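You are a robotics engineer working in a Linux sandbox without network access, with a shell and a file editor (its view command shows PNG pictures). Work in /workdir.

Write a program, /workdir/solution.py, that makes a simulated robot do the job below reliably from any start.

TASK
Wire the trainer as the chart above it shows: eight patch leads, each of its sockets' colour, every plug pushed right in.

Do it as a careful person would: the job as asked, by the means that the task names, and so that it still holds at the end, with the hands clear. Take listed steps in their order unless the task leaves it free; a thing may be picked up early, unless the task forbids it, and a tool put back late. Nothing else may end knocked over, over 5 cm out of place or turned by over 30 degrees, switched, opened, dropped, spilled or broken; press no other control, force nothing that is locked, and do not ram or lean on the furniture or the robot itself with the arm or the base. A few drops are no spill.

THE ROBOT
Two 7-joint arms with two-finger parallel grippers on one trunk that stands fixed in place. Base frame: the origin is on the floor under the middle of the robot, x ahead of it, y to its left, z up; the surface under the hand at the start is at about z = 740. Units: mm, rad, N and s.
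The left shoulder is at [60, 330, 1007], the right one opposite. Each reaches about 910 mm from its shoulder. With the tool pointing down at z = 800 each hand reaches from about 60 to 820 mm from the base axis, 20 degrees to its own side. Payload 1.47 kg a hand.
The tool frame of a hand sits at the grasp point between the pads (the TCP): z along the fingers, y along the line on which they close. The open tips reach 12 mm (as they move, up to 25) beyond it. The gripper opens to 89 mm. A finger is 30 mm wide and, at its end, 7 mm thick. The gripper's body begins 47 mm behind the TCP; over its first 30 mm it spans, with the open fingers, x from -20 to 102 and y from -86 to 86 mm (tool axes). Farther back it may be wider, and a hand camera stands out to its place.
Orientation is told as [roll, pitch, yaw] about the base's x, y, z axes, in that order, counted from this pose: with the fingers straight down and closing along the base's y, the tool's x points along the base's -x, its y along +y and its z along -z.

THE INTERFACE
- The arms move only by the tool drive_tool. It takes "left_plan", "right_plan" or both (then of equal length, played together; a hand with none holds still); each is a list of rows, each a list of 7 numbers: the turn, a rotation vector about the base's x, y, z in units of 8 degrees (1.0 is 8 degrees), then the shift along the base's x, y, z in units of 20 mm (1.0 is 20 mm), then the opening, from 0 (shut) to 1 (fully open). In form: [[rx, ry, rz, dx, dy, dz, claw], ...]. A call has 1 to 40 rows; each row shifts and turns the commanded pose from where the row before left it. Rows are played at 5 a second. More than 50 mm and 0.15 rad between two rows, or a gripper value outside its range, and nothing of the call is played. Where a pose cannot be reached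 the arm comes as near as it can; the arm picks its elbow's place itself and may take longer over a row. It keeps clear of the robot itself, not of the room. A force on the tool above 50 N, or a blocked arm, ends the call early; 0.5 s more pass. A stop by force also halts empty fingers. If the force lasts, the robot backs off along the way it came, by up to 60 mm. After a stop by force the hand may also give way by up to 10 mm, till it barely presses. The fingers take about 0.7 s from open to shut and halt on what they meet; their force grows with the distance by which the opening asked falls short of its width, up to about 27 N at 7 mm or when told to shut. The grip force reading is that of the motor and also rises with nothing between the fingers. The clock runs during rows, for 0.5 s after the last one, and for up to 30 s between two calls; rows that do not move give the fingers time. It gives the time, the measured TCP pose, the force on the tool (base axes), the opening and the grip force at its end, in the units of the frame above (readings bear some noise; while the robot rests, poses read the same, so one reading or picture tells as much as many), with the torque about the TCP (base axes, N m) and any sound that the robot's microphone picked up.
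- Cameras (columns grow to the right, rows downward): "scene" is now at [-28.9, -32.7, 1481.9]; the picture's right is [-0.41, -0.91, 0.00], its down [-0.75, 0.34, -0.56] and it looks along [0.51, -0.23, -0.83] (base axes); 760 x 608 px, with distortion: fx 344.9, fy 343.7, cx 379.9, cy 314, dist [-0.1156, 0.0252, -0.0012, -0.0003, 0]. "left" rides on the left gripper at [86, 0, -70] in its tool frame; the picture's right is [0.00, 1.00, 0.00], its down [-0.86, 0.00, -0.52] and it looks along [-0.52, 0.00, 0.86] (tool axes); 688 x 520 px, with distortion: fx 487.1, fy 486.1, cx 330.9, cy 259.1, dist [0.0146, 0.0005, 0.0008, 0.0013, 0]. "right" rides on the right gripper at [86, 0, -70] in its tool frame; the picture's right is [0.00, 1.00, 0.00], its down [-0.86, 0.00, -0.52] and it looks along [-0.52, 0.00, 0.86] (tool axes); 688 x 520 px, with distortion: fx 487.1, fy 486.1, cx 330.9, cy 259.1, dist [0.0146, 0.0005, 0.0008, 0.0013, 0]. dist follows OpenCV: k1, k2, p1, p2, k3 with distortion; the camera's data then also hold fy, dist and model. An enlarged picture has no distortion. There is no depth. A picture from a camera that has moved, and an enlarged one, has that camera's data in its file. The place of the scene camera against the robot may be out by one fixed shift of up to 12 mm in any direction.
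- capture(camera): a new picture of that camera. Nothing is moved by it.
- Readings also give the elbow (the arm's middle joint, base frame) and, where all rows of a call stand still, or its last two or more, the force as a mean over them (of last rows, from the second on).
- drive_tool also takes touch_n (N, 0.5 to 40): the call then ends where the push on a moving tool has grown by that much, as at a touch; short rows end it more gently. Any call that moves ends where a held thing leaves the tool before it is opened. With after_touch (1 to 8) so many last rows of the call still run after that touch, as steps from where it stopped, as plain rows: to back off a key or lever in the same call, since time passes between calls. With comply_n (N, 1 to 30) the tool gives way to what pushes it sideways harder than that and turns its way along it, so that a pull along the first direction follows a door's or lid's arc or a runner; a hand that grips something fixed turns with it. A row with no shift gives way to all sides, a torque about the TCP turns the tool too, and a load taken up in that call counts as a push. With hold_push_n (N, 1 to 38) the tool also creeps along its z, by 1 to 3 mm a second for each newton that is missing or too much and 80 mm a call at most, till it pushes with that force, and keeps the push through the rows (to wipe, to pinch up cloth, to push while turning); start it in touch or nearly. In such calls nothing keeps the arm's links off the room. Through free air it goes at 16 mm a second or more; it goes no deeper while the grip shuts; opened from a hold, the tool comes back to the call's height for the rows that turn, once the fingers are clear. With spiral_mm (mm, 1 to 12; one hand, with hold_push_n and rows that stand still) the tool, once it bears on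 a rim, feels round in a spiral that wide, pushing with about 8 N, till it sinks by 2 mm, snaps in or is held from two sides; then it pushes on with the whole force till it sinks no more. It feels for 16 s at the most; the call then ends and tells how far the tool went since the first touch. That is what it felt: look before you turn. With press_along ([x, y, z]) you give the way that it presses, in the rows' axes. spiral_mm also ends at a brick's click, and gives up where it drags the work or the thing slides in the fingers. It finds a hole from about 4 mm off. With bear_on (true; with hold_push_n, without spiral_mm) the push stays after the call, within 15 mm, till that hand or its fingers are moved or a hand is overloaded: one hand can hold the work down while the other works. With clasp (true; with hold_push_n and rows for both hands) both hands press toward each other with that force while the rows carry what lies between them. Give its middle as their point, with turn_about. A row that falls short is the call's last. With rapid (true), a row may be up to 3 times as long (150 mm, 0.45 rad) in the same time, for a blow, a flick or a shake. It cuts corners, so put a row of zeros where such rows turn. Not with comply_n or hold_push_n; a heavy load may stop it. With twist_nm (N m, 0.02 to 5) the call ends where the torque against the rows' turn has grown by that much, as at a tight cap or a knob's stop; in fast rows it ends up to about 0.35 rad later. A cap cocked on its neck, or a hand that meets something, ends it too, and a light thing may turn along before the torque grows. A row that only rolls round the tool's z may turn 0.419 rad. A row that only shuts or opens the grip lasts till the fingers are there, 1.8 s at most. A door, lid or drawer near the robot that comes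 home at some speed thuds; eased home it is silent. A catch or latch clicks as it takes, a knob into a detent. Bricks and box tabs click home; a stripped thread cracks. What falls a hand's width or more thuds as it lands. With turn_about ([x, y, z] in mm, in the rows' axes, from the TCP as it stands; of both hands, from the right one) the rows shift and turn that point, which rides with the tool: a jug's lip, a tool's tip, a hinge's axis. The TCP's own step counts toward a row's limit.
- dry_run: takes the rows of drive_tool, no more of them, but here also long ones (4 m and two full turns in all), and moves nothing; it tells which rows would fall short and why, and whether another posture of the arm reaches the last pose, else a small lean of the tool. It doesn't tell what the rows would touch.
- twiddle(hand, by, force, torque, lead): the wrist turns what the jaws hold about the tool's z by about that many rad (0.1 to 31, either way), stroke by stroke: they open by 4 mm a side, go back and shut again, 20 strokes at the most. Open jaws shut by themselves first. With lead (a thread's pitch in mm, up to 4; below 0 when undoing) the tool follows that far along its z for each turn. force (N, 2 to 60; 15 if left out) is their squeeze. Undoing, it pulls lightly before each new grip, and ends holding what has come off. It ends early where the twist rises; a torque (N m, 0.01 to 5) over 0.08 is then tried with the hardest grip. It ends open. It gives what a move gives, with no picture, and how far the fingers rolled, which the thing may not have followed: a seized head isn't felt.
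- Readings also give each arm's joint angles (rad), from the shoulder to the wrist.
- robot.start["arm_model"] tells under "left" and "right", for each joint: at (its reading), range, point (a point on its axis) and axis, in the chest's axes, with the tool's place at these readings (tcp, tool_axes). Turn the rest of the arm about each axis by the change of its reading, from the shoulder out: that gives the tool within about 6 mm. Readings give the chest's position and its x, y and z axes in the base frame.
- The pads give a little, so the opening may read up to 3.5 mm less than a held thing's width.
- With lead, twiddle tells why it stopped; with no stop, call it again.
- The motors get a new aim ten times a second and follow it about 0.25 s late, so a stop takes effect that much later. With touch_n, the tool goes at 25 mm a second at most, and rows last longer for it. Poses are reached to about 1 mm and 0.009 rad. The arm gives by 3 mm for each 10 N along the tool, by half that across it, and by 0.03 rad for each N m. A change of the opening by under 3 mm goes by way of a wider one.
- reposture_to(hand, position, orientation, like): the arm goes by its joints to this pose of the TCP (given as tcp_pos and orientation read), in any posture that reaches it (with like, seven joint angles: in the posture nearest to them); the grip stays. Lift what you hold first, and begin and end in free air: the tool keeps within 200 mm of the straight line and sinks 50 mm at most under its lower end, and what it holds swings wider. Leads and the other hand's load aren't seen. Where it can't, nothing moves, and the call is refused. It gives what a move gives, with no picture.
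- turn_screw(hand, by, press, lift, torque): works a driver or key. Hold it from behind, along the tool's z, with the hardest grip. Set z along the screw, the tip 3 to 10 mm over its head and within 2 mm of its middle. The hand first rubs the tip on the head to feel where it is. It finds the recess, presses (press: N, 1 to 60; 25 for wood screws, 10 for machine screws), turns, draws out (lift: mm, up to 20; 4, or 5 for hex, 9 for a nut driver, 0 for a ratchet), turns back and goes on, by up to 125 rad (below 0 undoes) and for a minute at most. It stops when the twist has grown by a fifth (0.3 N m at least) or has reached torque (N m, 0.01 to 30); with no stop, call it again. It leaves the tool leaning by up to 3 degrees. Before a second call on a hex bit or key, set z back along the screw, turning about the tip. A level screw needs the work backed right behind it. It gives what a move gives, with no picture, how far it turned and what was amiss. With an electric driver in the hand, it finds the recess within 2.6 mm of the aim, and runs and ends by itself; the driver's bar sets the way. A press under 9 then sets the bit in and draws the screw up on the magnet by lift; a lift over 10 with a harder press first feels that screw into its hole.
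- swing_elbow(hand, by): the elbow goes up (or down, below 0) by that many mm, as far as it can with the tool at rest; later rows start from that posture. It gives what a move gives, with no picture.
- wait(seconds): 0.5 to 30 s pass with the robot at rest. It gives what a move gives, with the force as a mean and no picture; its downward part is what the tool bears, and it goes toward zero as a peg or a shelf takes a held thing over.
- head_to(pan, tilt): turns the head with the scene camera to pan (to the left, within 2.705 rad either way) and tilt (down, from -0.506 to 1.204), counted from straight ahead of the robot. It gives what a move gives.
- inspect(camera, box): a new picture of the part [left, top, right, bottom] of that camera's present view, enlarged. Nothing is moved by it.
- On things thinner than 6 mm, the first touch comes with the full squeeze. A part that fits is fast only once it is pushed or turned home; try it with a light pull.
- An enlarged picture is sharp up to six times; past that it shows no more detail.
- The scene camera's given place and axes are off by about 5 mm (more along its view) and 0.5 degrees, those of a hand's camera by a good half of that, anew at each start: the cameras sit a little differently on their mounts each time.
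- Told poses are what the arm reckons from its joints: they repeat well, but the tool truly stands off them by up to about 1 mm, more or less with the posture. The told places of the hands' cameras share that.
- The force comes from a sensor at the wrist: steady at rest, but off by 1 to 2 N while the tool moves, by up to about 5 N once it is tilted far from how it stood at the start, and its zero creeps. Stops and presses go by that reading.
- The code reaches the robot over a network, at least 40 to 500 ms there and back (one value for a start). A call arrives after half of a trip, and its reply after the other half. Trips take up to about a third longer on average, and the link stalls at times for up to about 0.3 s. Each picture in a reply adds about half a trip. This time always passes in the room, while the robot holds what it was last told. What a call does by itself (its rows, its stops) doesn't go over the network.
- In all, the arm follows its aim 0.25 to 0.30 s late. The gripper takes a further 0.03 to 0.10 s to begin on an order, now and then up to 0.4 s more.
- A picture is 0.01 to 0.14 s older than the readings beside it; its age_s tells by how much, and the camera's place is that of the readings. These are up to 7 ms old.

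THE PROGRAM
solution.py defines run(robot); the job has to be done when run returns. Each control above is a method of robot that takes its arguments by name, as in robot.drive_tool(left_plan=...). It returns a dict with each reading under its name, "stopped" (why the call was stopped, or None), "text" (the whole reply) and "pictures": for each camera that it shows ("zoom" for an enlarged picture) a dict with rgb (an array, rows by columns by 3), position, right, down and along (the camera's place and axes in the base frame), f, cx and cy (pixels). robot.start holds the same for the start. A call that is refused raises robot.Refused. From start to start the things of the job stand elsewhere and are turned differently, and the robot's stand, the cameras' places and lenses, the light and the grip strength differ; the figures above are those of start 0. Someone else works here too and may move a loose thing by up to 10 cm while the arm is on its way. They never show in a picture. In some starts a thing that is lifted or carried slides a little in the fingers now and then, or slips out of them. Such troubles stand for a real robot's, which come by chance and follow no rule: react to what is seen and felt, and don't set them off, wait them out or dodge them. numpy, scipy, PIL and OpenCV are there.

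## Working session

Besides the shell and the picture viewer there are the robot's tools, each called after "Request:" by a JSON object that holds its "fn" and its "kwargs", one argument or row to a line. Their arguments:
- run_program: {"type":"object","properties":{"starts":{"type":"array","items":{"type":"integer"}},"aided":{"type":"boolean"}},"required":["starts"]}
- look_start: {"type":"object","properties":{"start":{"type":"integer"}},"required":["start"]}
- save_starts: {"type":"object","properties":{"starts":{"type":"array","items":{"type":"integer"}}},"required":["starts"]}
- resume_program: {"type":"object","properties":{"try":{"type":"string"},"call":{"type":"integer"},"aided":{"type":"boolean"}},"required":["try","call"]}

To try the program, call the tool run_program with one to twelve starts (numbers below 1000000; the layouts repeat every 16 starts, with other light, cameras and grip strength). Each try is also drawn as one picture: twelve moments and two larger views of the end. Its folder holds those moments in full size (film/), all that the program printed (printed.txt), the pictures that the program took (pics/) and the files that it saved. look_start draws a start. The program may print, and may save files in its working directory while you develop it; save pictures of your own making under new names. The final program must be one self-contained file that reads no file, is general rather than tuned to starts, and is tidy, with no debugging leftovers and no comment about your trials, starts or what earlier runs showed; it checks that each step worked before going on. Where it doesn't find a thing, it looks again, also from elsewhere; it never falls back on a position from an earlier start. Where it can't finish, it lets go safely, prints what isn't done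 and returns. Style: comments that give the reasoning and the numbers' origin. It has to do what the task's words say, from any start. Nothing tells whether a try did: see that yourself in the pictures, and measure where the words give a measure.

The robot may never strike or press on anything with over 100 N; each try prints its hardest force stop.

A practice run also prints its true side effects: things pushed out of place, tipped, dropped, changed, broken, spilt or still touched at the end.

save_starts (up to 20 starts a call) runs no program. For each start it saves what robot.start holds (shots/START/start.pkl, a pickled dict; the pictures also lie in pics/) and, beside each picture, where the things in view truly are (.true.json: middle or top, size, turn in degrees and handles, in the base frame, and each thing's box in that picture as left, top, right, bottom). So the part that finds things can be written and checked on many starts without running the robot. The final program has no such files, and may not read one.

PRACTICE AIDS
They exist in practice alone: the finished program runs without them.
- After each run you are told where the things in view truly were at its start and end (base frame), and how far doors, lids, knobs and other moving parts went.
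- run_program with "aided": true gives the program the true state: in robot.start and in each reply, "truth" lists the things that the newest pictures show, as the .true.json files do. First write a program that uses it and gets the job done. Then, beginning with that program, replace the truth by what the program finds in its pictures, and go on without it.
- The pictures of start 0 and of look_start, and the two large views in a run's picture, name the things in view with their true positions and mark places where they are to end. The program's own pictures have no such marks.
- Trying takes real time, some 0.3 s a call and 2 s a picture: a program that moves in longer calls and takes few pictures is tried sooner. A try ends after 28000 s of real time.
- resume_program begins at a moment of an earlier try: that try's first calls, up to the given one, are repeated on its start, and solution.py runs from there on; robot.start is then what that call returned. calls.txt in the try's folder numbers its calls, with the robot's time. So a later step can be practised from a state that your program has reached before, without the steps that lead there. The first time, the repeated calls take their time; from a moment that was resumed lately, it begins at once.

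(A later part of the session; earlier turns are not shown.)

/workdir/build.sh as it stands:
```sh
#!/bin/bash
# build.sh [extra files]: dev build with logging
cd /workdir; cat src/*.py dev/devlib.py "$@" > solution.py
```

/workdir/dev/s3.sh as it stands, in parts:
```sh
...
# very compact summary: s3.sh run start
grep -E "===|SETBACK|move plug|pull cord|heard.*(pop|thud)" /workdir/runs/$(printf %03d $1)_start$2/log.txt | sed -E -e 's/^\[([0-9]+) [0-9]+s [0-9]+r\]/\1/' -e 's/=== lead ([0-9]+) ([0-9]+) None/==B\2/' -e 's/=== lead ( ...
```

View /workdir/tmp/a.png

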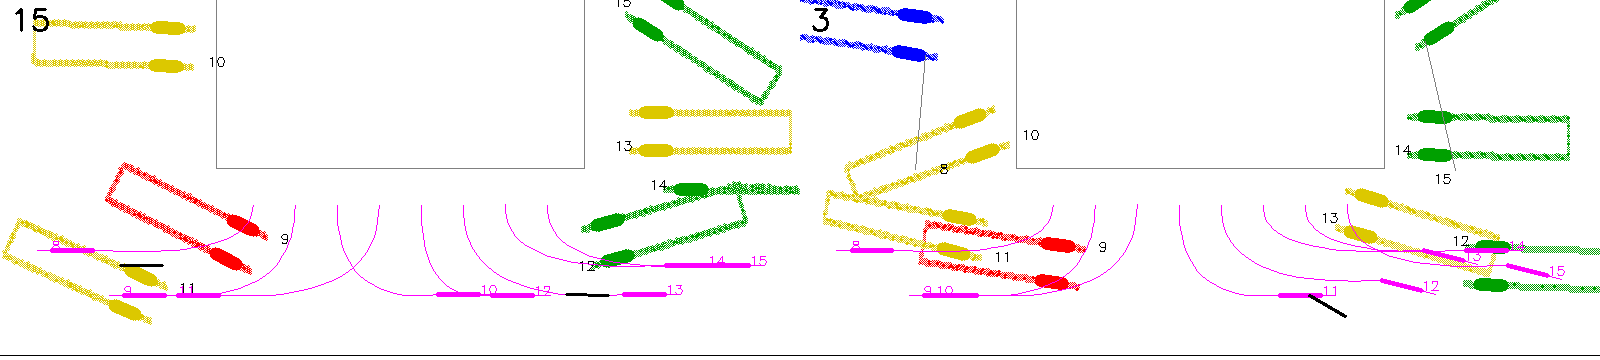

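```bash
cd /workdir && for d in runs/016_start31 runs/018_start47; do grep -n -E "take .* blue|move plug|pull cord|lead 1 8" $d/log.txt | cut -c1-220; done; cat src/20_arm.py
```

```text
545:[400 843s 1441r] === lead 1 8 None
554:[404 850s 1452r] pull cord blue [142.  310.    1.5] to [-70.  255.    6.5] [-0.48 -0.87  0.  ] (75, 0, np.int64(-12), 26.0) 0.347170927910791
555:[404 850s 1452r] take left blue [142.  310.    1.5] [0.95 0.3  0.  ] Grip(slant=75, twist=0, behind=np.int64(-12), opening=26.0) (0.0, 0.0) 0.347170927910791
570:[417 887s 1508r] === lead 1 8 None
578:[419 889s 1516r] take left blue [-85.12 288.52   6.5 ] [-0.96 -0.3   0.  ] Grip(slant=60.0, twist=35, behind=19.0, opening=47.0) (0.010986880399286747, 0.0) 2.949619987291224
618:[452 962s 1647r] === lead 1 8 8
628:[457 968s 1656r] pull cord blue [-160.   255.     1.5] to [-195.   -25.     6.5] [-0. -1.  0.] (90, 0, np.int64(0), 26.0) 0.0
629:[457 968s 1656r] take left blue [-160.   255.     1.5] [0. 1. 0.] Grip(slant=90, twist=0, behind=np.int64(0), opening=26.0) (0.0, 0.0) 0.0
642:[468 999s 1709r] === lead 1 8 8
649:[470 1002s 1713r] move plug blue [-160.04  -75.21    6.5 ] to [-160.87  347.57    6.5 ] [-0.26  0.97  0.  ] (90, 180, 19.0, 26.0) 0.4532149430608843
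650:[470 1002s 1713r] take left blue [-160.04  -75.21    6.5 ] [-0.92 -0.39  0.  ] Grip(slant=90, twist=180, behind=19.0, opening=26.0) (0.0, 0.0) 0.4532149430608843
667:[485 1043s 1813r] === lead 1 8 8
675:[488 1051s 1824r] take left blue [-135.12  324.37    6.5 ] [0.23 0.97 0.  ] Grip(slant=60.0, twist=0, behind=19.0, opening=26.0) (0.0, 0.0) 0.28805659574261533
788:[542 1054s 1778r] === lead 1 8 None
801:[550 1067s 1795r] pull cord blue [145.  310.    1.5] to [-70.  255.    6.5] [-0.49 -0.87  0.  ] (75, 0, np.int64(-12), 26.0) 0.6404497180961879
802:[550 1067s 1795r] take left blue [145.  310.    1.5] [0.95 0.3  0.  ] Grip(slant=75, twist=0, behind=np.int64(-12), opening=26.0) (0.0, 0.0) 0.6404497180961879
817:[562 1105s 1848r] === lead 1 8 None
827:[566 1111s 1855r] take left blue [143.43 190.56   6.5 ] [ 0.58 -0.81  0.  ] Grip(slant=60.0, twist=0, behind=19.0, opening=26.0) (0.0, 0.0) 3.2429954430721266
837:[574 1128s 1873r] === lead 1 8 None
846:[578 1134s 1881r] move plug blue [-92.48 292.92   6.5 ] to [-100.   375.     6.5] [-0.53 -0.85  0.  ] (90, 0, 19.0, 26.0) 0.0
847:[578 1134s 1881r] take left blue [-92.48 292.92   6.5 ] [-0.97 -0.22  0.  ] Grip(slant=90, twist=0, behind=19.0, opening=26.0) (0.0, 0.0) 0.0
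863:[591 1162s 1922r] === lead 1 8 None
873:[595 1169s 1930r] take left blue [ 75.96 273.49   6.5 ] [ 0.29 -0.96  0.  ] Grip(slant=60.0, twist=0, behind=19.0, opening=26.0) (0.0, 0.0) 3.0503887886030796
906:[620 1226s 2034r] === lead 1 8 8
916:[625 1233s 2041r] take left blue [-159.74  369.36    6.5 ] [-0.09  1.    0.  ] Grip(slant=60.0, twist=0, behind=19.0, opening=26.0) (0.0, 0.0) 0.36471257622674613
class Arm:
    """Kinematics of one arm from robot.start["arm_model"], with spheres for its bulk.

    drive_tool solves the joints locally and stalls at a joint's end, so postures are chosen here."""

    # Spheres: (index of the joint that carries it, offset from that joint's point with all joints
    # at zero, radius). The radii are generous guesses from the scene camera's view of the arm.
    LINK_BALLS = [(1, (0, 0, 110), 68), (1, (0, 0, 200), 62), (3, (0, 0, 0), 100),
                  (3, (-77, 0, 95), 68), (3, (-77, 0, 180), 55), (3, (-77, 0, 260), 62),
                  (4, (0, 0, 0), 80), (5, (-76, 0, 0), 58), (5, (-76, 0, 60), 48)]
    CAMERA = (86, 0, -72)
    # Spheres in the tool frame: flange, body, cable box, knuckles, camera and its bracket, fingers.
    HAND_BALLS = [((0, 0, -140), 42), ((0, 22, -100), 38), ((0, -22, -100), 38),
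                  ((0, 50, -125), 25), ((0, -50, -125), 25), ((0, 30, -55), 22), ((0, -30, -55), 22),
                  (CAMERA, 22), ((60, 0, -105), 16), ((0, 0, -15), 20), ((0, 0, 10), 10)]

    def __init__(self, start, hand):
        model, chest = start["arm_model"][hand], np.array(start["chest position"], float)
        self.hand = hand
        self.limits = np.array(model["range"], float)
        # Beyond these the wrist folds into the forearm, and the forearm into the upper arm.
        self.limits[5, 1] = min(self.limits[5, 1], 2.45)
        self.limits[3, 1] = min(self.limits[3, 1], 2.93)
        self._set(np.array(model["point"]) + chest, unit(model["axis"]), np.array(model["tcp"]) + chest,
                  Rotation.from_matrix(np.array(model["tool_axes"]).T).as_matrix())
        tcp, axes, points, joint_axes, _ = self.chain(-np.array([model["at"]], float))
        self._set(points[0], joint_axes[0], tcp[0], axes[0])
        self.shoulder = self.points[0]
        self.radii = np.array([b[2] for b in self.LINK_BALLS] + [b[1] for b in self.HAND_BALLS], float)
        self.rng = np.random.default_rng(1)

    def _set(self, points, axes, tcp, tool):
        self.points, self.axes, self.tcp, self.tool = points, axes, tcp, tool
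        self.skew = [np.cross(np.eye(3), a) for a in axes]

    def chain(self, Q):
        """For postures Q (n x 7): TCP, tool axes, joint points, joint axes and link rotations."""
        R, t = np.broadcast_to(np.eye(3), (len(Q), 3, 3)), np.zeros((len(Q), 3))
        points, axes, links = [], [], []
        sin, cos = np.sin(Q), np.cos(Q)
        for i, K in enumerate(self.skew):
            p = R @ self.points[i] + t
            points.append(p)
            axes.append(R @ self.axes[i])
            R = R @ (np.eye(3) + sin[:, i, None, None] * K + (1 - cos[:, i, None, None]) * (K @ K))
            t = p - R @ self.points[i]
            links.append(R)
        return R @ self.tcp + t, R @ self.tool, np.stack(points, 1), np.stack(axes, 1), links

    def pose(self, q):
        tcp, axes = self.chain(np.array([q], float))[:2]
        return tcp[0], axes[0]

    def balls(self, Q):
        tcp, axes, points, _, links = self.chain(Q)
        return np.stack([points[:, j] + links[j] @ np.array(o, float) for j, o, _ in self.LINK_BALLS]
                        + [tcp + axes @ np.array(o, float) for o, _ in self.HAND_BALLS], 1)

    @staticmethod
    def _jacobian(tcp, points, axes):
        # Lengths count in units of 300 mm, so that they weigh about as much as radians.
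        return np.concatenate([np.cross(axes, tcp[:, None] - points) / 300, axes], 2).transpose(0, 2, 1)

    def solve(self, pose, Q, rounds=40):
        """Damped least squares from each posture of Q. Returns the postures and which arrived."""
        Q = np.array(Q, float)
        low, high = self.limits[:, 0] + 0.06, self.limits[:, 1] - 0.06
        for _ in range(rounds + 1):
            tcp, R, points, axes, _ = self.chain(Q)
            miss = np.hstack([(pose[0] - tcp) / 300,
                              Rotation.from_matrix(pose[1] @ R.transpose(0, 2, 1)).as_rotvec()])
            size = np.linalg.norm(miss, axis=1, keepdims=True)
            if size.max() < 5e-4:
                break
            J = self._jacobian(tcp, points, axes)
            # A joint near its end is moved less, and the spare freedom is used to lead it away.
            near = np.clip(1 - (high - Q) / 0.4, 0, 1) - np.clip(1 - (Q - low) / 0.4, 0, 1)
            away = -0.25 * near * np.abs(near) * np.minimum(1, 8 * size)
            W = J * (1.02 - np.abs(near) ** 2)[:, None]
            want = miss * np.minimum(1, 0.5 / (size + 1e-9)) - (J @ away[..., None])[..., 0]
            dual = np.linalg.solve(W @ J.transpose(0, 2, 1) + 4e-4 * np.eye(6), want[..., None])
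            step = away + (W.transpose(0, 2, 1) @ dual)[..., 0]
            Q = np.clip(Q + step / np.maximum(1, np.abs(step).max(1, keepdims=True) / 0.6), low, high)
        return Q, size[:, 0] < 2e-3

    def postures(self, pose, near=None, count=72):
        """A spread of postures that reach the pose."""
        if np.linalg.norm(pose[0] - 247 * pose[1][:, 2] - self.shoulder) > 725:
            return np.zeros((0, 7))     # the wrist, 247 mm behind the TCP, is out of reach
        seeds = self.rng.uniform([-2.6, -1.2, -2.6, 1.0, -3, -1.3, -3], [2.6, 1.2, 2.6, 2.5, 3, 1.9, 3], (count, 7))
        if near is not None:
            seeds[:count // 3] = near + self.rng.normal(size=(count // 3, 7)) * 0.45
            seeds[0] = near
        Q, ok = self.solve(pose, np.clip(seeds, *self.limits.T))
        return Q[ok]

    def follow(self, Q, poses):
        """Carry postures along a line of poses. Returns all steps (poses x n x 7) and which got through."""
        steps, good = [], np.ones(len(Q), bool)
        for pose in poses:
            nxt, ok = self.solve(pose, Q, 8)
            good &= ok & (np.abs(nxt - Q).max(1) < 0.45)
            Q = nxt
            steps.append(Q)
        return np.array(steps), good

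    def strain(self, Q):
        """A cost that grows near the ends of the joints and near singular postures."""
        tcp, _, points, axes, _ = self.chain(Q)
        weakest = np.linalg.svd(self._jacobian(tcp, points, axes), compute_uv=False)[:, -1]
        room = np.minimum(Q - self.limits[:, 0], self.limits[:, 1] - Q)
        return (6 * (np.clip(1 - room / 0.45, 0, 1) ** 2).sum(1)
                + 8 * np.clip(1 - weakest / 0.25, 0, 1) ** 2)

    def clearance(self, Q, bench, other=None):
        """Per posture: how far the links, and how far the hand, stay from the room and the robot."""
        B, r, n = self.balls(Q), self.radii, len(self.LINK_BALLS)
        gap = bench.gap(B) if bench is not None else B[..., 2] - 900
        # The mast of the head stands at x = -100; the arm's own column is under its shoulder.
        gap = np.minimum(gap, np.hypot(B[..., 0] + 100, B[..., 1]) - np.where(B[..., 2] > 1350, 130, 60))
        column = B[:, 3:] - self.shoulder
        column[..., 2] = np.maximum(column[..., 2], 0)
        gap[:, 3:] = np.minimum(gap[:, 3:], np.linalg.norm(column, axis=2) - 85)
        upper = np.linalg.norm(B[:, 6:, None] - B[:, None, :3], axis=3) - r[:3]
        gap[:, 6:] = np.minimum(gap[:, 6:], upper.min(2))
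        fore = np.linalg.norm(B[:, n:, None] - B[:, None, 3:6], axis=3) - r[3:6]
        gap[:, n:] = np.minimum(gap[:, n:], fore.min(2) + 10)
        if other is not None:       # the robot itself halts its arms about 45 mm apart by these spheres
            gap = np.minimum(gap, (np.linalg.norm(B[:, :, None] - other[0], axis=3) - other[1]).min(2) - 50)
        gap -= r
        return gap[:, :n].min(1), gap[:, n:].min(1)

    def bulk(self, q):
        """Centres and radii of the whole arm at a posture, as an obstacle for the other one."""
        column = self.shoulder + np.outer([0, -120, -240], UP)
        return np.vstack([self.balls(np.array([q], float))[0], column]), np.r_[self.radii, 105, 70, 70]
```

```bash
cd /workdir && ./build.sh && python dev/undef.py
```

```text
unused ['__init__']
```

Request:
{"fn": "run_program", "kwargs": {
  "starts": [48,49,50,51,52,53,54,55,56,57,58,59]
}}

```text
start 48: the program ran to its end; ended at 1501 s after 686 calls; force stops 0; side effects: none; picture: runs/020_start48/film.png
truly, at the start (base frame, mm): red patch lead middle [367.0, 0.0, 744.0]; red plug middle [345.0, -101.0, 746.0], turned 6.0 degrees; red plug middle [383.0, -97.0, 746.0], turned 6.0 degrees; blue patch lead middle [701.0, 43.0, 743.0]; blue plug middle [629.0, -29.0, 746.0], turned -35.0 degrees; blue plug middle [660.0, -50.0, 746.0], turned -35.0 degrees; yellow patch lead middle [354.0, 91.0, 743.0]; yellow plug middle [341.0, -9.0, 746.0], turned 3.0 degrees; yellow plug middle [378.0, -7.0, 746.0], turned 3.0 degrees; yellow patch lead middle [384.0, -494.0, 743.0]; yellow plug middle [358.0, -397.0, 746.0], turned 4.0 degrees; yellow plug middle [396.0, -394.0, 746.0], turned 4.0 degrees; yellow patch lead middle [515.0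, 109.0, 743.0]; yellow plug middle [469.0, 19.0, 746.0], turned -17.0 degrees; yellow plug middle [505.0, 8.0, 746.0], turned -17.0 degrees; green patch lead middle [330.0, -461.0, 748.0]
truly, at the end (base frame, mm): red patch lead middle [419.0, -114.0, 880.0]; red plug middle [528.0, -93.0, 868.0], turned -82.0 degrees; red plug middle [468.0, -135.0, 807.0], turned 99.0 degrees; blue patch lead middle [431.0, -138.0, 883.0]; blue plug middle [468.0, -93.0, 808.0], turned 98.0 degrees; blue plug middle [528.0, -135.0, 868.0], turned 97.0 degrees; yellow patch lead middle [433.0, -244.0, 871.0]; yellow plug middle [468.0, -177.0, 807.0], turned 98.0 degrees; yellow plug middle [528.0, -261.0, 868.0], turned 102.0 degrees; yellow patch lead middle [456.0, -223.0, 857.0]; yellow plug middle [468.0, -303.0, 807.0], turned 114.0 degrees; yellow plug middle [528.0, -219.0, 867.0], turned 117.0 degrees; yellow patch lead middle [425.0, -168.0, 866.0]; yellow plug middle [468.0, -219.0, 807.0], turned -65.0 degrees; yellow plug middle [528.0, -177.0, 867.0], turned 97.0 degrees; green patch lead middle [452.0, -309.0, 874.0]
All eight leads are in.

start 49: the program ran to its end; ended at 1966 s after 1132 calls; force stops 1, the hardest at 59 N; side effects: none; picture: runs/020_start49/film.png
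truly, at the start (base frame, mm): red patch lead middle [349.0, 257.0, 746.0]; red plug middle [290.0, 174.0, 746.0], turned -6.0 degrees; red plug middle [328.0, 171.0, 746.0], turned -6.0 degrees; blue patch lead middle [659.0, 348.0, 743.0]; blue plug middle [583.0, 281.0, 746.0], turned -38.0 degrees; blue plug middle [613.0, 258.0, 746.0], turned -38.0 degrees; yellow patch lead middle [292.0, 348.0, 743.0]; yellow plug middle [290.0, 246.0, 746.0], turned 9.0 degrees; yellow plug middle [327.0, 252.0, 746.0], turned 9.0 degrees; yellow patch lead middle [481.0, -362.0, 743.0]; yellow plug middle [459.0, -263.0, 746.0], turned 1.0 degrees; yellow plug middle [497.0, -262.0, 746.0], turned 1.0 degrees; yellow patch lead middle [459.0, 325.0, 743.0]; yellow plug middle [458.0, 223.0, 746.0], turned 10.0 degrees; yellow plug middle [495.0, 230.0, 746.0], turned 10.0 degrees; green patch lead middle [395.0, -300.0, 743.0]
truly, at the end (base frame, mm): red patch lead middle [425.0, 137.0, 880.0]; red plug middle [528.0, 157.0, 867.0], turned -46.0 degrees; red plug middle [468.0, 115.0, 808.0], turned 98.0 degrees; blue patch lead middle [433.0, 106.0, 877.0]; blue plug middle [468.0, 157.0, 807.0], turned 99.0 degrees; blue plug middle [528.0, 115.0, 867.0], turned 96.0 degrees; yellow patch lead middle [433.0, 8.0, 872.0]; yellow plug middle [468.0, 73.0, 808.0], turned 98.0 degrees; yellow plug middle [528.0, -11.0, 868.0], turned 77.0 degrees; yellow patch lead middle [448.0, 39.0, 856.0]; yellow plug middle [468.0, -53.0, 807.0], turned 114.0 degrees; yellow plug middle [528.0, 73.0, 867.0], turned -176.0 degrees; yellow patch lead middle [445.0, -10.0, 855.0]; yellow plug middle [468.0, 31.0, 807.0], turned 99.0 degrees; yellow plug middle [528.0, 31.0, 867.0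], turned -136.0 degrees; green patch lead middle [368.0, 4.0, 790.0]
Not done: no plug in upper socket 8, lower socket 7 (counted from the left). Last trouble: a lead had to be moved first.

start 50: the program ran to its end; ended at 2628 s after 1314 calls; force stops 0; side effects: none; picture: runs/020_start50/film.png
truly, at the start (base frame, mm): red patch lead middle [355.0, 766.0, 743.0]; red plug middle [329.0, 668.0, 746.0], turned -4.0 degrees; red plug middle [367.0, 665.0, 746.0], turned -4.0 degrees; blue patch lead middle [528.0, 797.0, 743.0]; blue plug middle [531.0, 695.0, 746.0], turned 13.0 degrees; blue plug middle [569.0, 704.0, 746.0], turned 13.0 degrees; yellow patch lead middle [292.0, 680.0, 743.0]; yellow plug middle [279.0, 579.0, 746.0], turned -19.0 degrees; yellow patch lead middle [401.0, 182.0, 747.0]; yellow plug middle [339.0, 263.0, 746.0], turned 11.0 degrees; yellow plug middle [376.0, 270.0, 746.0], turned 11.0 degrees; yellow patch lead middle [464.0, 752.0, 743.0]; yellow plug middle [444.0, 653.0, 746.0], turned -1.0 degrees; yellow plug middle [482.0, 653.0, 746.0], turned -1.0 degrees; green patch lead middle [424.0, 71.0, 743.0]; green plug middle [393.0, 167.0, 746.0], turned 7.0 degrees
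truly, at the end (base frame, mm): red patch lead middle [369.0, 542.0, 873.0]; red plug middle [418.0, 515.0, 807.0], turned 99.0 degrees; red plug middle [478.0, 557.0, 867.0], turned 98.0 degrees; blue patch lead middle [381.0, 509.0, 878.0]; blue plug middle [418.0, 557.0, 807.0], turned 98.0 degrees; blue plug middle [478.0, 515.0, 867.0], turned 98.0 degrees; yellow patch lead middle [372.0, 468.0, 861.0]; yellow plug middle [478.0, 473.0, 867.0], turned -44.0 degrees; yellow plug middle [418.0, 431.0, 807.0], turned 99.0 degrees; yellow patch lead middle [414.0, 426.0, 856.0]; yellow plug middle [418.0, 347.0, 808.0], turned 115.0 degrees; yellow plug middle [478.0, 431.0, 867.0], turned -115.0 degrees; yellow patch lead middle [384.0, 406.0, 868.0]; yellow plug middle [418.0, 473.0, 807.0], turned 99.0 degrees; yellow plug middle [478.0, 389.0, 867.0], turned 97.0 degrees; green patch lead middle [431.0, 361.0, 856.0]
Not done: no plug in upper socket 6 (counted from the left). Last trouble: the free blue plug couldn't be taken as it lay.

start 51: the program ran to its end; ended at 1507 s after 830 calls; force stops 0; side effects: none; picture: runs/020_start51/film.png
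truly, at the start (base frame, mm): red patch lead middle [504.0, 397.0, 743.0]; red plug middle [471.0, 301.0, 746.0], turned -9.0 degrees; red plug middle [508.0, 296.0, 746.0], turned -9.0 degrees; blue patch lead middle [732.0, 543.0, 743.0]; blue plug middle [699.0, 447.0, 746.0], turned -8.0 degrees; blue plug middle [736.0, 442.0, 746.0], turned -8.0 degrees; yellow patch lead middle [537.0, 495.0, 744.0]; yellow plug middle [500.0, 401.0, 746.0], turned -14.0 degrees; yellow plug middle [534.0, 395.0, 746.0], turned -10.0 degrees; yellow patch lead middle [511.0, -97.0, 743.0]; yellow plug middle [521.0, 4.0, 746.0], turned -16.0 degrees; yellow plug middle [557.0, -7.0, 746.0], turned -16.0 degrees; yellow patch lead middle [584.0, 472.0, 743.0]; yellow plug middle [602.0, 373.0, 746.0], turned 19.0 degrees; yellow plug middle [637.0, 386.0, 746.0], turned 22.0 degrees; green patch lead middle [617.0, -169.0, 743.0]
truly, at the end (base frame, mm): red patch lead middle [571.0, 302.0, 864.0]; red plug middle [678.0, 307.0, 868.0], turned -17.0 degrees; red plug middle [618.0, 265.0, 808.0], turned 98.0 degrees; blue patch lead middle [583.0, 256.0, 876.0]; blue plug middle [618.0, 307.0, 808.0], turned 98.0 degrees; blue plug middle [678.0, 265.0, 868.0], turned 108.0 degrees; yellow patch lead middle [586.0, 157.0, 859.0]; yellow plug middle [618.0, 223.0, 807.0], turned 97.0 degrees; yellow plug middle [678.0, 139.0, 867.0], turned 103.0 degrees; yellow patch lead middle [579.0, 162.0, 870.0]; yellow plug middle [678.0, 181.0, 868.0], turned -112.0 degrees; yellow plug middle [618.0, 97.0, 808.0], turned 114.0 degrees; yellow patch lead middle [622.0, 192.0, 889.0]; yellow plug middle [618.0, 181.0, 808.0], turned 98.0 degrees; yellow plug middle [678.0,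 223.0, 868.0], turned -148.0 degrees; green patch lead middle [578.0, 88.0, 852.0]
All eight leads are in.

start 52: the program ran to its end; ended at 1136 s after 579 calls; force stops 0; side effects: none; picture: runs/020_start52/film.png
truly, at the start (base frame, mm): red patch lead middle [469.0, 352.0, 745.0]; red plug middle [443.0, 263.0, 746.0], turned -18.0 degrees; red plug middle [468.0, 250.0, 746.0], turned -21.0 degrees; blue patch lead middle [628.0, 492.0, 743.0]; blue plug middle [583.0, 401.0, 746.0], turned -16.0 degrees; blue plug middle [619.0, 391.0, 746.0], turned -16.0 degrees; yellow patch lead middle [343.0, 355.0, 743.0]; yellow plug middle [344.0, 254.0, 746.0], turned 11.0 degrees; yellow plug middle [381.0, 261.0, 746.0], turned 11.0 degrees; yellow patch lead middle [533.0, -272.0, 743.0]; yellow plug middle [504.0, -175.0, 746.0], turned 6.0 degrees; yellow plug middle [542.0, -171.0, 746.0], turned 6.0 degrees; yellow patch lead middle [414.0, 440.0, 743.0]; yellow plug middle [418.0, 339.0, 746.0], turned 13.0 degrees; yellow plug middle [455.0, 348.0, 746.0], turned 13.0 degrees; green patch lead middle [442.0, -129.0, 748.0]
truly, at the end (base frame, mm): red patch lead middle [474.0, 238.0, 864.0]; red plug middle [518.0, 215.0, 807.0], turned 99.0 degrees; red plug middle [578.0, 257.0, 868.0], turned 98.0 degrees; blue patch lead middle [482.0, 208.0, 878.0]; blue plug middle [518.0, 257.0, 807.0], turned 99.0 degrees; blue plug middle [578.0, 215.0, 867.0], turned 97.0 degrees; yellow patch lead middle [471.0, 163.0, 865.0]; yellow plug middle [578.0, 173.0, 867.0], turned 14.0 degrees; yellow plug middle [518.0, 131.0, 807.0], turned 99.0 degrees; yellow patch lead middle [487.0, 117.0, 867.0]; yellow plug middle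 [518.0, 47.0, 808.0], turned 114.0 degrees; yellow plug middle [578.0, 131.0, 868.0], turned 116.0 degrees; yellow patch lead middle [484.0, 105.0, 868.0]; yellow plug middle [518.0, 173.0, 807.0], turned 99.0 degrees; yellow plug middle [578.0, 89.0, 867.0], turned 98.0 degrees; green patch lead middle [501.0, -4.0, 839.0]
All eight leads are in.

start 53: the program ran to its end; ended at 1535 s after 920 calls; force stops 0; side effects: none; picture: runs/020_start53/film.png
truly, at the start (base frame, mm): red patch lead middle [282.0, 276.0, 743.0]; red plug middle [332.0, 188.0, 746.0], turned 40.0 degrees; red plug middle [361.0, 212.0, 746.0], turned 40.0 degrees; blue patch lead middle [661.0, 397.0, 743.0]; blue plug middle [634.0, 299.0, 746.0], turned -5.0 degrees; blue plug middle [672.0, 296.0, 746.0], turned -5.0 degrees; yellow patch lead middle [291.0, 438.0, 743.0]; yellow plug middle [282.0, 337.0, 746.0], turned 6.0 degrees; yellow plug middle [320.0, 340.0, 746.0], turned 6.0 degrees; yellow patch lead middle [471.0, -316.0, 743.0]; yellow plug middle [457.0, -216.0, 746.0], turned -3.0 degrees; yellow plug middle [495.0, -218.0, 746.0], turned -3.0 degrees; yellow patch lead middle [459.0, 392.0, 743.0]; yellow plug middle [417.0, 300.0, 746.0], turned -14.0 degrees; yellow plug middle [453.0, 291.0, 746.0], turned -14.0 degrees; green patch lead middle [402.0, -225.0, 743.0]
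truly, at the end (base frame, mm): red patch lead middle [419.0, 198.0, 870.0]; red plug middle [528.0, 207.0, 867.0], turned -45.0 degrees; red plug middle [468.0, 165.0, 808.0], turned 99.0 degrees; blue patch lead middle [432.0, 158.0, 879.0]; blue plug middle [468.0, 207.0, 807.0], turned 99.0 degrees; blue plug middle [528.0, 165.0, 867.0], turned 98.0 degrees; yellow patch lead middle [426.0, 152.0, 834.0]; yellow plug middle [411.0, 98.0, 746.0], turned 177.0 degrees; yellow plug middle [528.0, 123.0, 868.0], turned -117.0 degrees; yellow patch lead middle [436.0, 67.0, 864.0]; yellow plug middle [468.0, -3.0, 807.0], turned 115.0 degrees; yellow plug middle [528.0, 81.0, 868.0], turned 136.0 degrees; yellow patch lead middle [431.0, 71.0, 857.0]; yellow plug middle [468.0, 123.0, 807.0], turned 99.0 degrees; yellow plug middle [528.0, 39.0, 867.0], turned 97.0 degrees; green patch lead middle [421.0, -20.0, 868.0]
Not done: no plug in lower socket 4 (counted from the left). Last trouble: the free yellow plug couldn't be taken as it lay.

start 54: the program ran to its end; ended at 1253 s after 654 calls; force stops 0; side effects: none; picture: runs/020_start54/film.png
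truly, at the start (base frame, mm): red patch lead middle [412.0, 214.0, 743.0]; red plug middle [348.0, 136.0, 746.0], turned -28.0 degrees; red plug middle [382.0, 118.0, 746.0], turned -28.0 degrees; blue patch lead middle [567.0, 324.0, 743.0]; blue plug middle [541.0, 226.0, 746.0], turned -4.0 degrees; blue plug middle [579.0, 223.0, 746.0], turned -4.0 degrees; yellow patch lead middle [309.0, 367.0, 743.0]; yellow plug middle [319.0, 266.0, 746.0], turned 17.0 degrees; yellow plug middle [356.0, 277.0, 746.0], turned 16.0 degrees; yellow patch lead middle [401.0, -272.0, 745.0]; yellow plug middle [351.0, -187.0, 746.0], turned 24.0 degrees; yellow plug middle [386.0, -172.0, 746.0], turned 23.0 degrees; yellow patch lead middle [390.0, 304.0, 743.0]; yellow plug middle [362.0, 205.0, 746.0], turned 1.0 degrees; yellow plug middle [401.0, 206.0, 746.0], turned 1.0 degrees; green patch lead middle [412.0, -374.0, 744.0]
truly, at the end (base frame, mm): red patch lead middle [420.0, 96.0, 865.0]; red plug middle [528.0, 107.0, 867.0], turned 14.0 degrees; red plug middle [468.0, 65.0, 807.0], turned 91.0 degrees; blue patch lead middle [433.0, 57.0, 877.0]; blue plug middle [468.0, 107.0, 807.0], turned 99.0 degrees; blue plug middle [528.0, 65.0, 867.0], turned 98.0 degrees; yellow patch lead middle [423.0, -1.0, 893.0]; yellow plug middle [468.0, -19.0, 807.0], turned 98.0 degrees; yellow plug middle [528.0, 23.0, 867.0], turned 66.0 degrees; yellow patch lead middle [425.0, -58.0, 875.0]; yellow plug middle [528.0, -19.0, 867.0], turned -98.0 degrees; yellow plug middle [468.0, -103.0, 807.0], turned 114.0 degrees; yellow patch lead middle [432.0, -39.0, 879.0]; yellow plug middle [468.0, 23.0, 807.0], turned 92.0 degrees; yellow plug middle [528.0, -61.0,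 868.0], turned 64.0 degrees; green patch lead middle [433.0, -95.0, 875.0]
All eight leads are in.

start 55: the program ran to its end; ended at 1099 s after 634 calls; force stops 0; side effects: none; picture: runs/020_start55/film.png
truly, at the start (base frame, mm): red patch lead middle [298.0, 391.0, 743.0]; red plug middle [308.0, 291.0, 746.0], turned 17.0 degrees; red plug middle [344.0, 301.0, 746.0], turned 17.0 degrees; blue patch lead middle [655.0, 499.0, 743.0]; blue plug middle [615.0, 406.0, 746.0], turned -12.0 degrees; blue plug middle [652.0, 398.0, 746.0], turned -12.0 degrees; yellow patch lead middle [381.0, 473.0, 743.0]; yellow plug middle [379.0, 372.0, 746.0], turned 10.0 degrees; yellow plug middle [416.0, 378.0, 746.0], turned 10.0 degrees; yellow patch lead middle [300.0, -67.0, 743.0]; yellow plug middle [334.0, 28.0, 746.0], turned -31.0 degrees; yellow plug middle [367.0, 8.0, 746.0], turned -31.0 degrees; yellow patch lead middle [497.0, 478.0, 743.0]; yellow plug middle [487.0, 377.0, 746.0], turned 5.0 degrees; yellow plug middle [524.0, 380.0, 746.0], turned 5.0 degrees; green patch lead middle [432.0, -161.0, 743.0]
truly, at the end (base frame, mm): red patch lead middle [419.0, 292.0, 885.0]; red plug middle [528.0, 307.0, 867.0], turned -45.0 degrees; red plug middle [468.0, 265.0, 808.0], turned 99.0 degrees; blue patch lead middle [453.0, 315.0, 898.0]; blue plug middle [468.0, 307.0, 807.0], turned 98.0 degrees; blue plug middle [528.0, 265.0, 867.0], turned -166.0 degrees; yellow patch lead middle [423.0, 190.0, 893.0]; yellow plug middle [528.0, 223.0, 867.0], turned 17.0 degrees; yellow plug middle [468.0, 181.0, 807.0], turned 98.0 degrees; yellow patch lead middle [426.0, 142.0, 879.0]; yellow plug middle [528.0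, 181.0, 868.0], turned -97.0 degrees; yellow plug middle [468.0, 97.0, 807.0], turned 114.0 degrees; yellow patch lead middle [431.0, 163.0, 881.0]; yellow plug middle [468.0, 223.0, 808.0], turned 98.0 degrees; yellow plug middle [528.0, 139.0, 867.0], turned 97.0 degrees; green patch lead middle [423.0, 72.0, 868.0]
All eight leads are in.

start 56: the program ran to its end; ended at 1167 s after 590 calls; force stops 0; side effects: none; picture: runs/020_start56/film.png
truly, at the start (base frame, mm): red patch lead middle [402.0, 340.0, 743.0]; red plug middle [402.0, 238.0, 746.0], turned 10.0 degrees; red plug middle [439.0, 245.0, 746.0], turned 10.0 degrees; blue patch lead middle [602.0, 492.0, 743.0]; blue plug middle [639.0, 397.0, 746.0], turned 32.0 degrees; blue plug middle [671.0, 418.0, 746.0], turned 32.0 degrees; yellow patch lead middle [495.0, 366.0, 743.0]; yellow plug middle [490.0, 265.0, 746.0], turned 8.0 degrees; yellow plug middle [528.0, 270.0, 746.0], turned 8.0 degrees; yellow patch lead middle [570.0, -254.0, 743.0]; yellow plug middle [557.0, -154.0, 746.0], turned -4.0 degrees; yellow plug middle [595.0, -156.0, 746.0], turned -4.0 degrees; yellow patch lead middle [533.0, 454.0, 743.0]; yellow plug middle [536.0, 353.0, 746.0], turned 13.0 degrees; yellow plug middle [573.0, 361.0, 746.0], turned 13.0 degrees; green patch lead middle [492.0, -252.0, 743.0]
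truly, at the end (base frame, mm): red patch lead middle [519.0, 247.0, 869.0]; red plug middle [628.0, 257.0, 867.0], turned -45.0 degrees; red plug middle [568.0, 215.0, 807.0], turned 98.0 degrees; blue patch lead middle [534.0, 206.0, 877.0]; blue plug middle [568.0, 257.0, 807.0], turned 98.0 degrees; blue plug middle [628.0, 215.0, 867.0], turned 98.0 degrees; yellow patch lead middle [552.0, 125.0, 905.0]; yellow plug middle [568.0, 131.0, 807.0], turned 98.0 degrees; yellow plug middle [628.0, 173.0, 868.0], turned -142.0 degrees; yellow patch lead middle [540.0, 119.0, 861.0]; yellow plug middle [568.0, 47.0, 807.0], turned 115.0 degrees; yellow plug middle [628.0, 131.0, 868.0], turned 111.0 degrees; yellow patch lead middle [536.0, 104.0, 864.0]; yellow plug middle [568.0, 173.0, 808.0], turned 99.0 degrees; yellow plug middle [628.0, 89.0, 867.0], turned 98.0 degrees; green patch lead middle [533.0, 54.0, 878.0]
All eight leads are in.

start 57: the program ran to its end; ended at 1331 s after 654 calls; force stops 0; side effects: none; picture: runs/020_start57/film.png
truly, at the start (base frame, mm): red patch lead middle [522.0, 179.0, 743.0]; red plug middle [482.0, 86.0, 746.0], turned -13.0 degrees; red plug middle [519.0, 77.0, 746.0], turned -13.0 degrees; blue patch lead middle [657.0, 310.0, 743.0]; blue plug middle [640.0, 210.0, 746.0], turned 1.0 degrees; blue plug middle [678.0, 211.0, 746.0], turned 1.0 degrees; yellow patch lead middle [499.0, 304.0, 743.0]; yellow plug middle [482.0, 204.0, 746.0], turned 1.0 degrees; yellow plug middle [520.0, 205.0, 746.0], turned 1.0 degrees; yellow patch lead middle [590.0, -414.0, 743.0]; yellow plug middle [556.0, -318.0, 746.0], turned 8.0 degrees; yellow plug middle [594.0, -313.0, 746.0],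 turned 8.0 degrees; yellow patch lead middle [580.0, 278.0, 743.0]; yellow plug middle [564.0, 178.0, 746.0], turned 1.0 degrees; yellow plug middle [602.0, 179.0, 746.0], turned 1.0 degrees; green patch lead middle [457.0, -317.0, 743.0]
truly, at the end (base frame, mm): red patch lead middle [520.0, 94.0, 875.0]; red plug middle [568.0, 65.0, 807.0], turned 98.0 degrees; red plug middle [628.0, 107.0, 867.0], turned 98.0 degrees; blue patch lead middle [544.0, 54.0, 858.0]; blue plug middle [628.0, 65.0, 867.0], turned -82.0 degrees; blue plug middle [568.0, 107.0, 808.0], turned 99.0 degrees; yellow patch lead middle [522.0, 0.0, 889.0]; yellow plug middle [568.0, -19.0, 808.0], turned 98.0 degrees; yellow plug middle [628.0, 23.0, 868.0], turned 98.0 degrees; yellow patch lead middle [540.0, -32.0, 863.0]; yellow plug middle [568.0, -103.0, 807.0], turned 114.0 degrees; yellow plug middle [628.0, -19.0, 867.0], turned 102.0 degrees; yellow patch lead middle [523.0, -26.0, 877.0]; yellow plug middle [628.0, -61.0, 867.0], turned -45.0 degrees; yellow plug middle [568.0, 23.0, 808.0], turned 99.0 degrees; green patch lead middle [527.0, -125.0, 880.0]
All eight leads are in.

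start 58: the program ran to its end; ended at 1212 s after 662 calls; force stops 0; side effects: none; picture: runs/020_start58/film.png
truly, at the start (base frame, mm): red patch lead middle [510.0, 508.0, 743.0]; red plug middle [476.0, 413.0, 746.0], turned -9.0 degrees; red plug middle [513.0, 407.0, 746.0], turned -9.0 degrees; blue patch lead middle [714.0, 634.0, 743.0]; blue plug middle [642.0, 562.0, 746.0], turned -34.0 degrees; blue plug middle [673.0, 541.0, 746.0], turned -34.0 degrees; yellow patch lead middle [444.0, 593.0, 743.0]; yellow plug middle [428.0, 493.0, 746.0], turned 2.0 degrees; yellow plug middle [466.0, 494.0, 746.0], turned 2.0 degrees; yellow patch lead middle [574.0, -59.0, 743.0]; yellow plug middle [553.0, 40.0, 746.0], turned 1.0 degrees; yellow plug middle [591.0, 40.0, 746.0], turned 1.0 degrees; yellow patch lead middle [560.0, 653.0, 743.0]; yellow plug middle [550.0, 552.0, 746.0], turned 5.0 degrees; yellow plug middle [588.0, 555.0, 746.0], turned 5.0 degrees; green patch lead middle [531.0, -133.0, 743.0]
truly, at the end (base frame, mm): red patch lead middle [522.0, 389.0, 879.0]; red plug middle [568.0, 365.0, 808.0], turned 98.0 degrees; red plug middle [628.0, 407.0, 867.0], turned 115.0 degrees; blue patch lead middle [532.0, 358.0, 876.0]; blue plug middle [568.0, 407.0, 808.0], turned 98.0 degrees; blue plug middle [628.0, 365.0, 867.0], turned 102.0 degrees; yellow patch lead middle [523.0, 293.0, 886.0]; yellow plug middle [568.0, 281.0, 807.0], turned 99.0 degrees; yellow plug middle [628.0, 323.0, 867.0], turned 103.0 degrees; yellow patch lead middle [534.0, 262.0, 870.0]; yellow plug middle [568.0, 197.0, 807.0], turned 114.0 degrees; yellow plug middle [628.0, 281.0, 867.0], turned -166.0 degrees; yellow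 patch lead middle [534.0, 268.0, 879.0]; yellow plug middle [628.0, 239.0, 868.0], turned 17.0 degrees; yellow plug middle [568.0, 323.0, 807.0], turned 98.0 degrees; green patch lead middle [533.0, 204.0, 879.0]
All eight leads are in.

start 59: the program ran to its end; ended at 1207 s after 637 calls; force stops 0; side effects: none; picture: runs/020_start59/film.png
truly, at the start (base frame, mm): red patch lead middle [522.0, 357.0, 747.0]; red plug middle [507.0, 259.0, 746.0], turned 0.0 degrees; red plug middle [545.0, 259.0, 746.0], turned -1.0 degrees; blue patch lead middle [747.0, 490.0, 743.0]; blue plug middle [752.0, 389.0, 746.0], turned 14.0 degrees; blue plug middle [789.0, 398.0, 746.0], turned 14.0 degrees; yellow patch lead middle [415.0, 408.0, 743.0]; yellow plug middle [444.0, 311.0, 746.0], turned 27.0 degrees; yellow plug middle [478.0, 328.0, 746.0], turned 27.0 degrees; yellow patch lead middle [465.0, -142.0, 748.0]; yellow plug middle [490.0, -44.0, 746.0], turned -30.0 degrees; yellow plug middle [523.0, -62.0, 746.0], turned -30.0 degrees; yellow patch lead middle [534.0, 426.0, 743.0]; yellow plug middle [556.0, 327.0, 746.0], turned 23.0 degrees; yellow plug middle [591.0, 342.0, 746.0], turned 23.0 degrees; green patch lead middle [557.0, -207.0, 743.0]
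truly, at the end (base frame, mm): red patch lead middle [570.0, 246.0, 868.0]; red plug middle [678.0, 257.0, 867.0], turned 31.0 degrees; red plug middle [618.0, 215.0, 808.0], turned 98.0 degrees; blue patch lead middle [584.0, 205.0, 876.0]; blue plug middle [618.0, 257.0, 808.0], turned 99.0 degrees; blue plug middle [678.0, 215.0, 867.0], turned 108.0 degrees; yellow patch lead middle [573.0, 138.0, 888.0]; yellow plug middle [618.0, 131.0, 808.0], turned 98.0 degrees; yellow plug middle [678.0, 173.0, 867.0], turned 108.0 degrees; yellow patch lead middle [585.0, 83.0, 891.0]; yellow plug middle [678.0, 131.0, 867.0], turned -80.0 degrees; yellow plug middle [618.0, 47.0, 808.0], turned 115.0 degrees; yellow patch lead middle [570.0, 125.0, 886.0]; yellow plug middle [678.0, 89.0, 867.0], turned -70.0 degrees; yellow plug middle [618.0, 173.0, 808.0], turned 98.0 degrees; green patch lead middle [573.0, 23.0, 875.0]
All eight leads are in.
```

```bash
cd /workdir; for s in 48 49 50 51 52 53 54 55 56 57 58 59; do echo "== $s: $(grep -c SETBACK runs/020_start$s/log.txt)"; done; cat runs/020_start*/log.txt | grep SETBACK | sed -E 's/.*SETBACK //; s/(red|green|blue|yellow) /X /; s/(left|right) /H /; s/[0-9]+/N/g' | cut -c1-90 | sort | uniq -c | sort -rn; cat dev/s3.sh
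```

```text
== 48: 4
== 49: 33
== 50: 24
== 51: 11
== 52: 0
== 53: 17
== 54: 5
== 55: 2
== 56: 1
== 57: 3
== 58: 5
== 59: 2
     55 the free X plug couldn't be taken as it lay
     12 a lead had to be moved first
     10 the fingers came down on something
      8 the fingers didn't close on the X lead alone
      2 the pin didn't go into socket N
      2 the X plug sits badly in the fingers
      2 the X plug keeps sliding from between the fingers
      2 the X plug didn't snap into socket N
      2 the H hand was stopped: stopped in row N (left hand): the force on the tool changed by as 
      2 the H hand fell short of its pose
      2 the H hand can't lay its plug flat
      2 the H hand can't be turned with the lead in it
      1 the X plug slipped out of the fingers
      1 the X plug isn't where it was
      1 the H hand was stopped: stopped in row N (right hand): the held thing left the tool; the c
      1 the H hand was stopped: stopped in row N (left hand): the held thing left the tool; the co
      1 the H arm was stopped: stopped (right hand): the force on the tool passed its limit at N N
      1 no way to the X plug
#!/bin/bash
# very compact summary: s3.sh run start
grep -E "===|SETBACK|move plug|pull cord|heard.*(pop|thud)" /workdir/runs/$(printf %03d $1)_start$2/log.txt | sed -E -e 's/^\[([0-9]+) [0-9]+s [0-9]+r\]/\1/' -e 's/=== lead ([0-9]+) ([0-9]+) None/==B\2/' -e 's/=== lead ([0-9]+) ([0-9]+) ([0-9]+)/==T\1/' -e 's/([0-9])\.[0-9]*/\1/g' -e 's/drive_tool.*heard.*(pop|thud).*/\U\1/' -e 's/reposture_to.*heard.*(pop|thud).*/\U\1/' -e 's/  */ /g' -e 's/SETBACK/!!/' -e 's/ to \[.*//' -e 's/the (left|right) hand was stopped: stopped in row [0-9]+ \((left|right) hand\): /STOP /' -e 's/the force on the tool changed by as much as was asked.*/touch/' -e "s/the free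 [a-z]+ plug couldn't be taken as it lay/not taken/" | cut -c1-${3:-62} | awk '{ if ($2 ~ /^==/) printf " %s@%s", substr($2,3),$1; else printf " {%s}", $0 } END {print ""}'
```

```bash
cd /workdir && dev/s3.sh 20 49 150
```

```text
 B11@15 B12@55 B13@92 T3@125 {134 pull cord yellow [-169 -34 1]} {144 !! not taken} T3@145 {155 pull cord yellow [-170 -147 1]} {163 !! not taken} T3@166 {174 pull cord yellow [-221 -73 1]} {177 !! the fingers came down on something} T3@180 {188 pull cord yellow [-220 -72 1]} {191 !! the fingers came down on something} T3@194 {202 pull cord yellow [-191 -71 1]} {212 !! not taken} T3@215 {221 move plug yellow [-178 -143 6 ]} {234 !! not taken} T3@235 B14@263 T5@311 B15@340 {364 !! the fingers came down on something} B15@365 {367 POP} {367 !! the right arm was stopped: stopped (right hand): the force on the tool passed its limit at 59 N (the readings are from after the stop); the com} T5@376 {396 !! not taken} T5@397 {417 !! not taken} T5@418 {438 !! not taken} T5@439 {459 !! not taken} T5@460 {480 !! not taken} T5@481 {501 !! not taken} T5@502 {522 !! not taken} T5@523 {543 !! not taken} T5@544 {564 !! not taken} T5@565 {585 !! not taken} T5@586 {606 !! not taken} T5@607 {627 !! not taken} B15@628 T6@676 T7@705 {733 !! the green plug sits badly in the fingers} T7@739 {750 !! the fingers came down on something} T7@753 {761 !! the fingers came down on something} T7@764 {773 !! the fingers came down on something} T7@776 {785 !! the fingers came down on something} T7@788 {797 !! the fingers came down on something} T7@800 {808 !! not taken} T7@809 {817 !! not taken} T7@818 {826 !! not taken} T7@827 {835 !! not taken} T7@836 {844 !! not taken} T7@845 {853 !! not taken} B10@854 T4@896 T2@936 B9@971 B8@1007 {1011 move plug blue [ 70 264 6 ]} {1023 !!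 a lead had to be moved first} B8@1024 T1@1055 T0@1093
```

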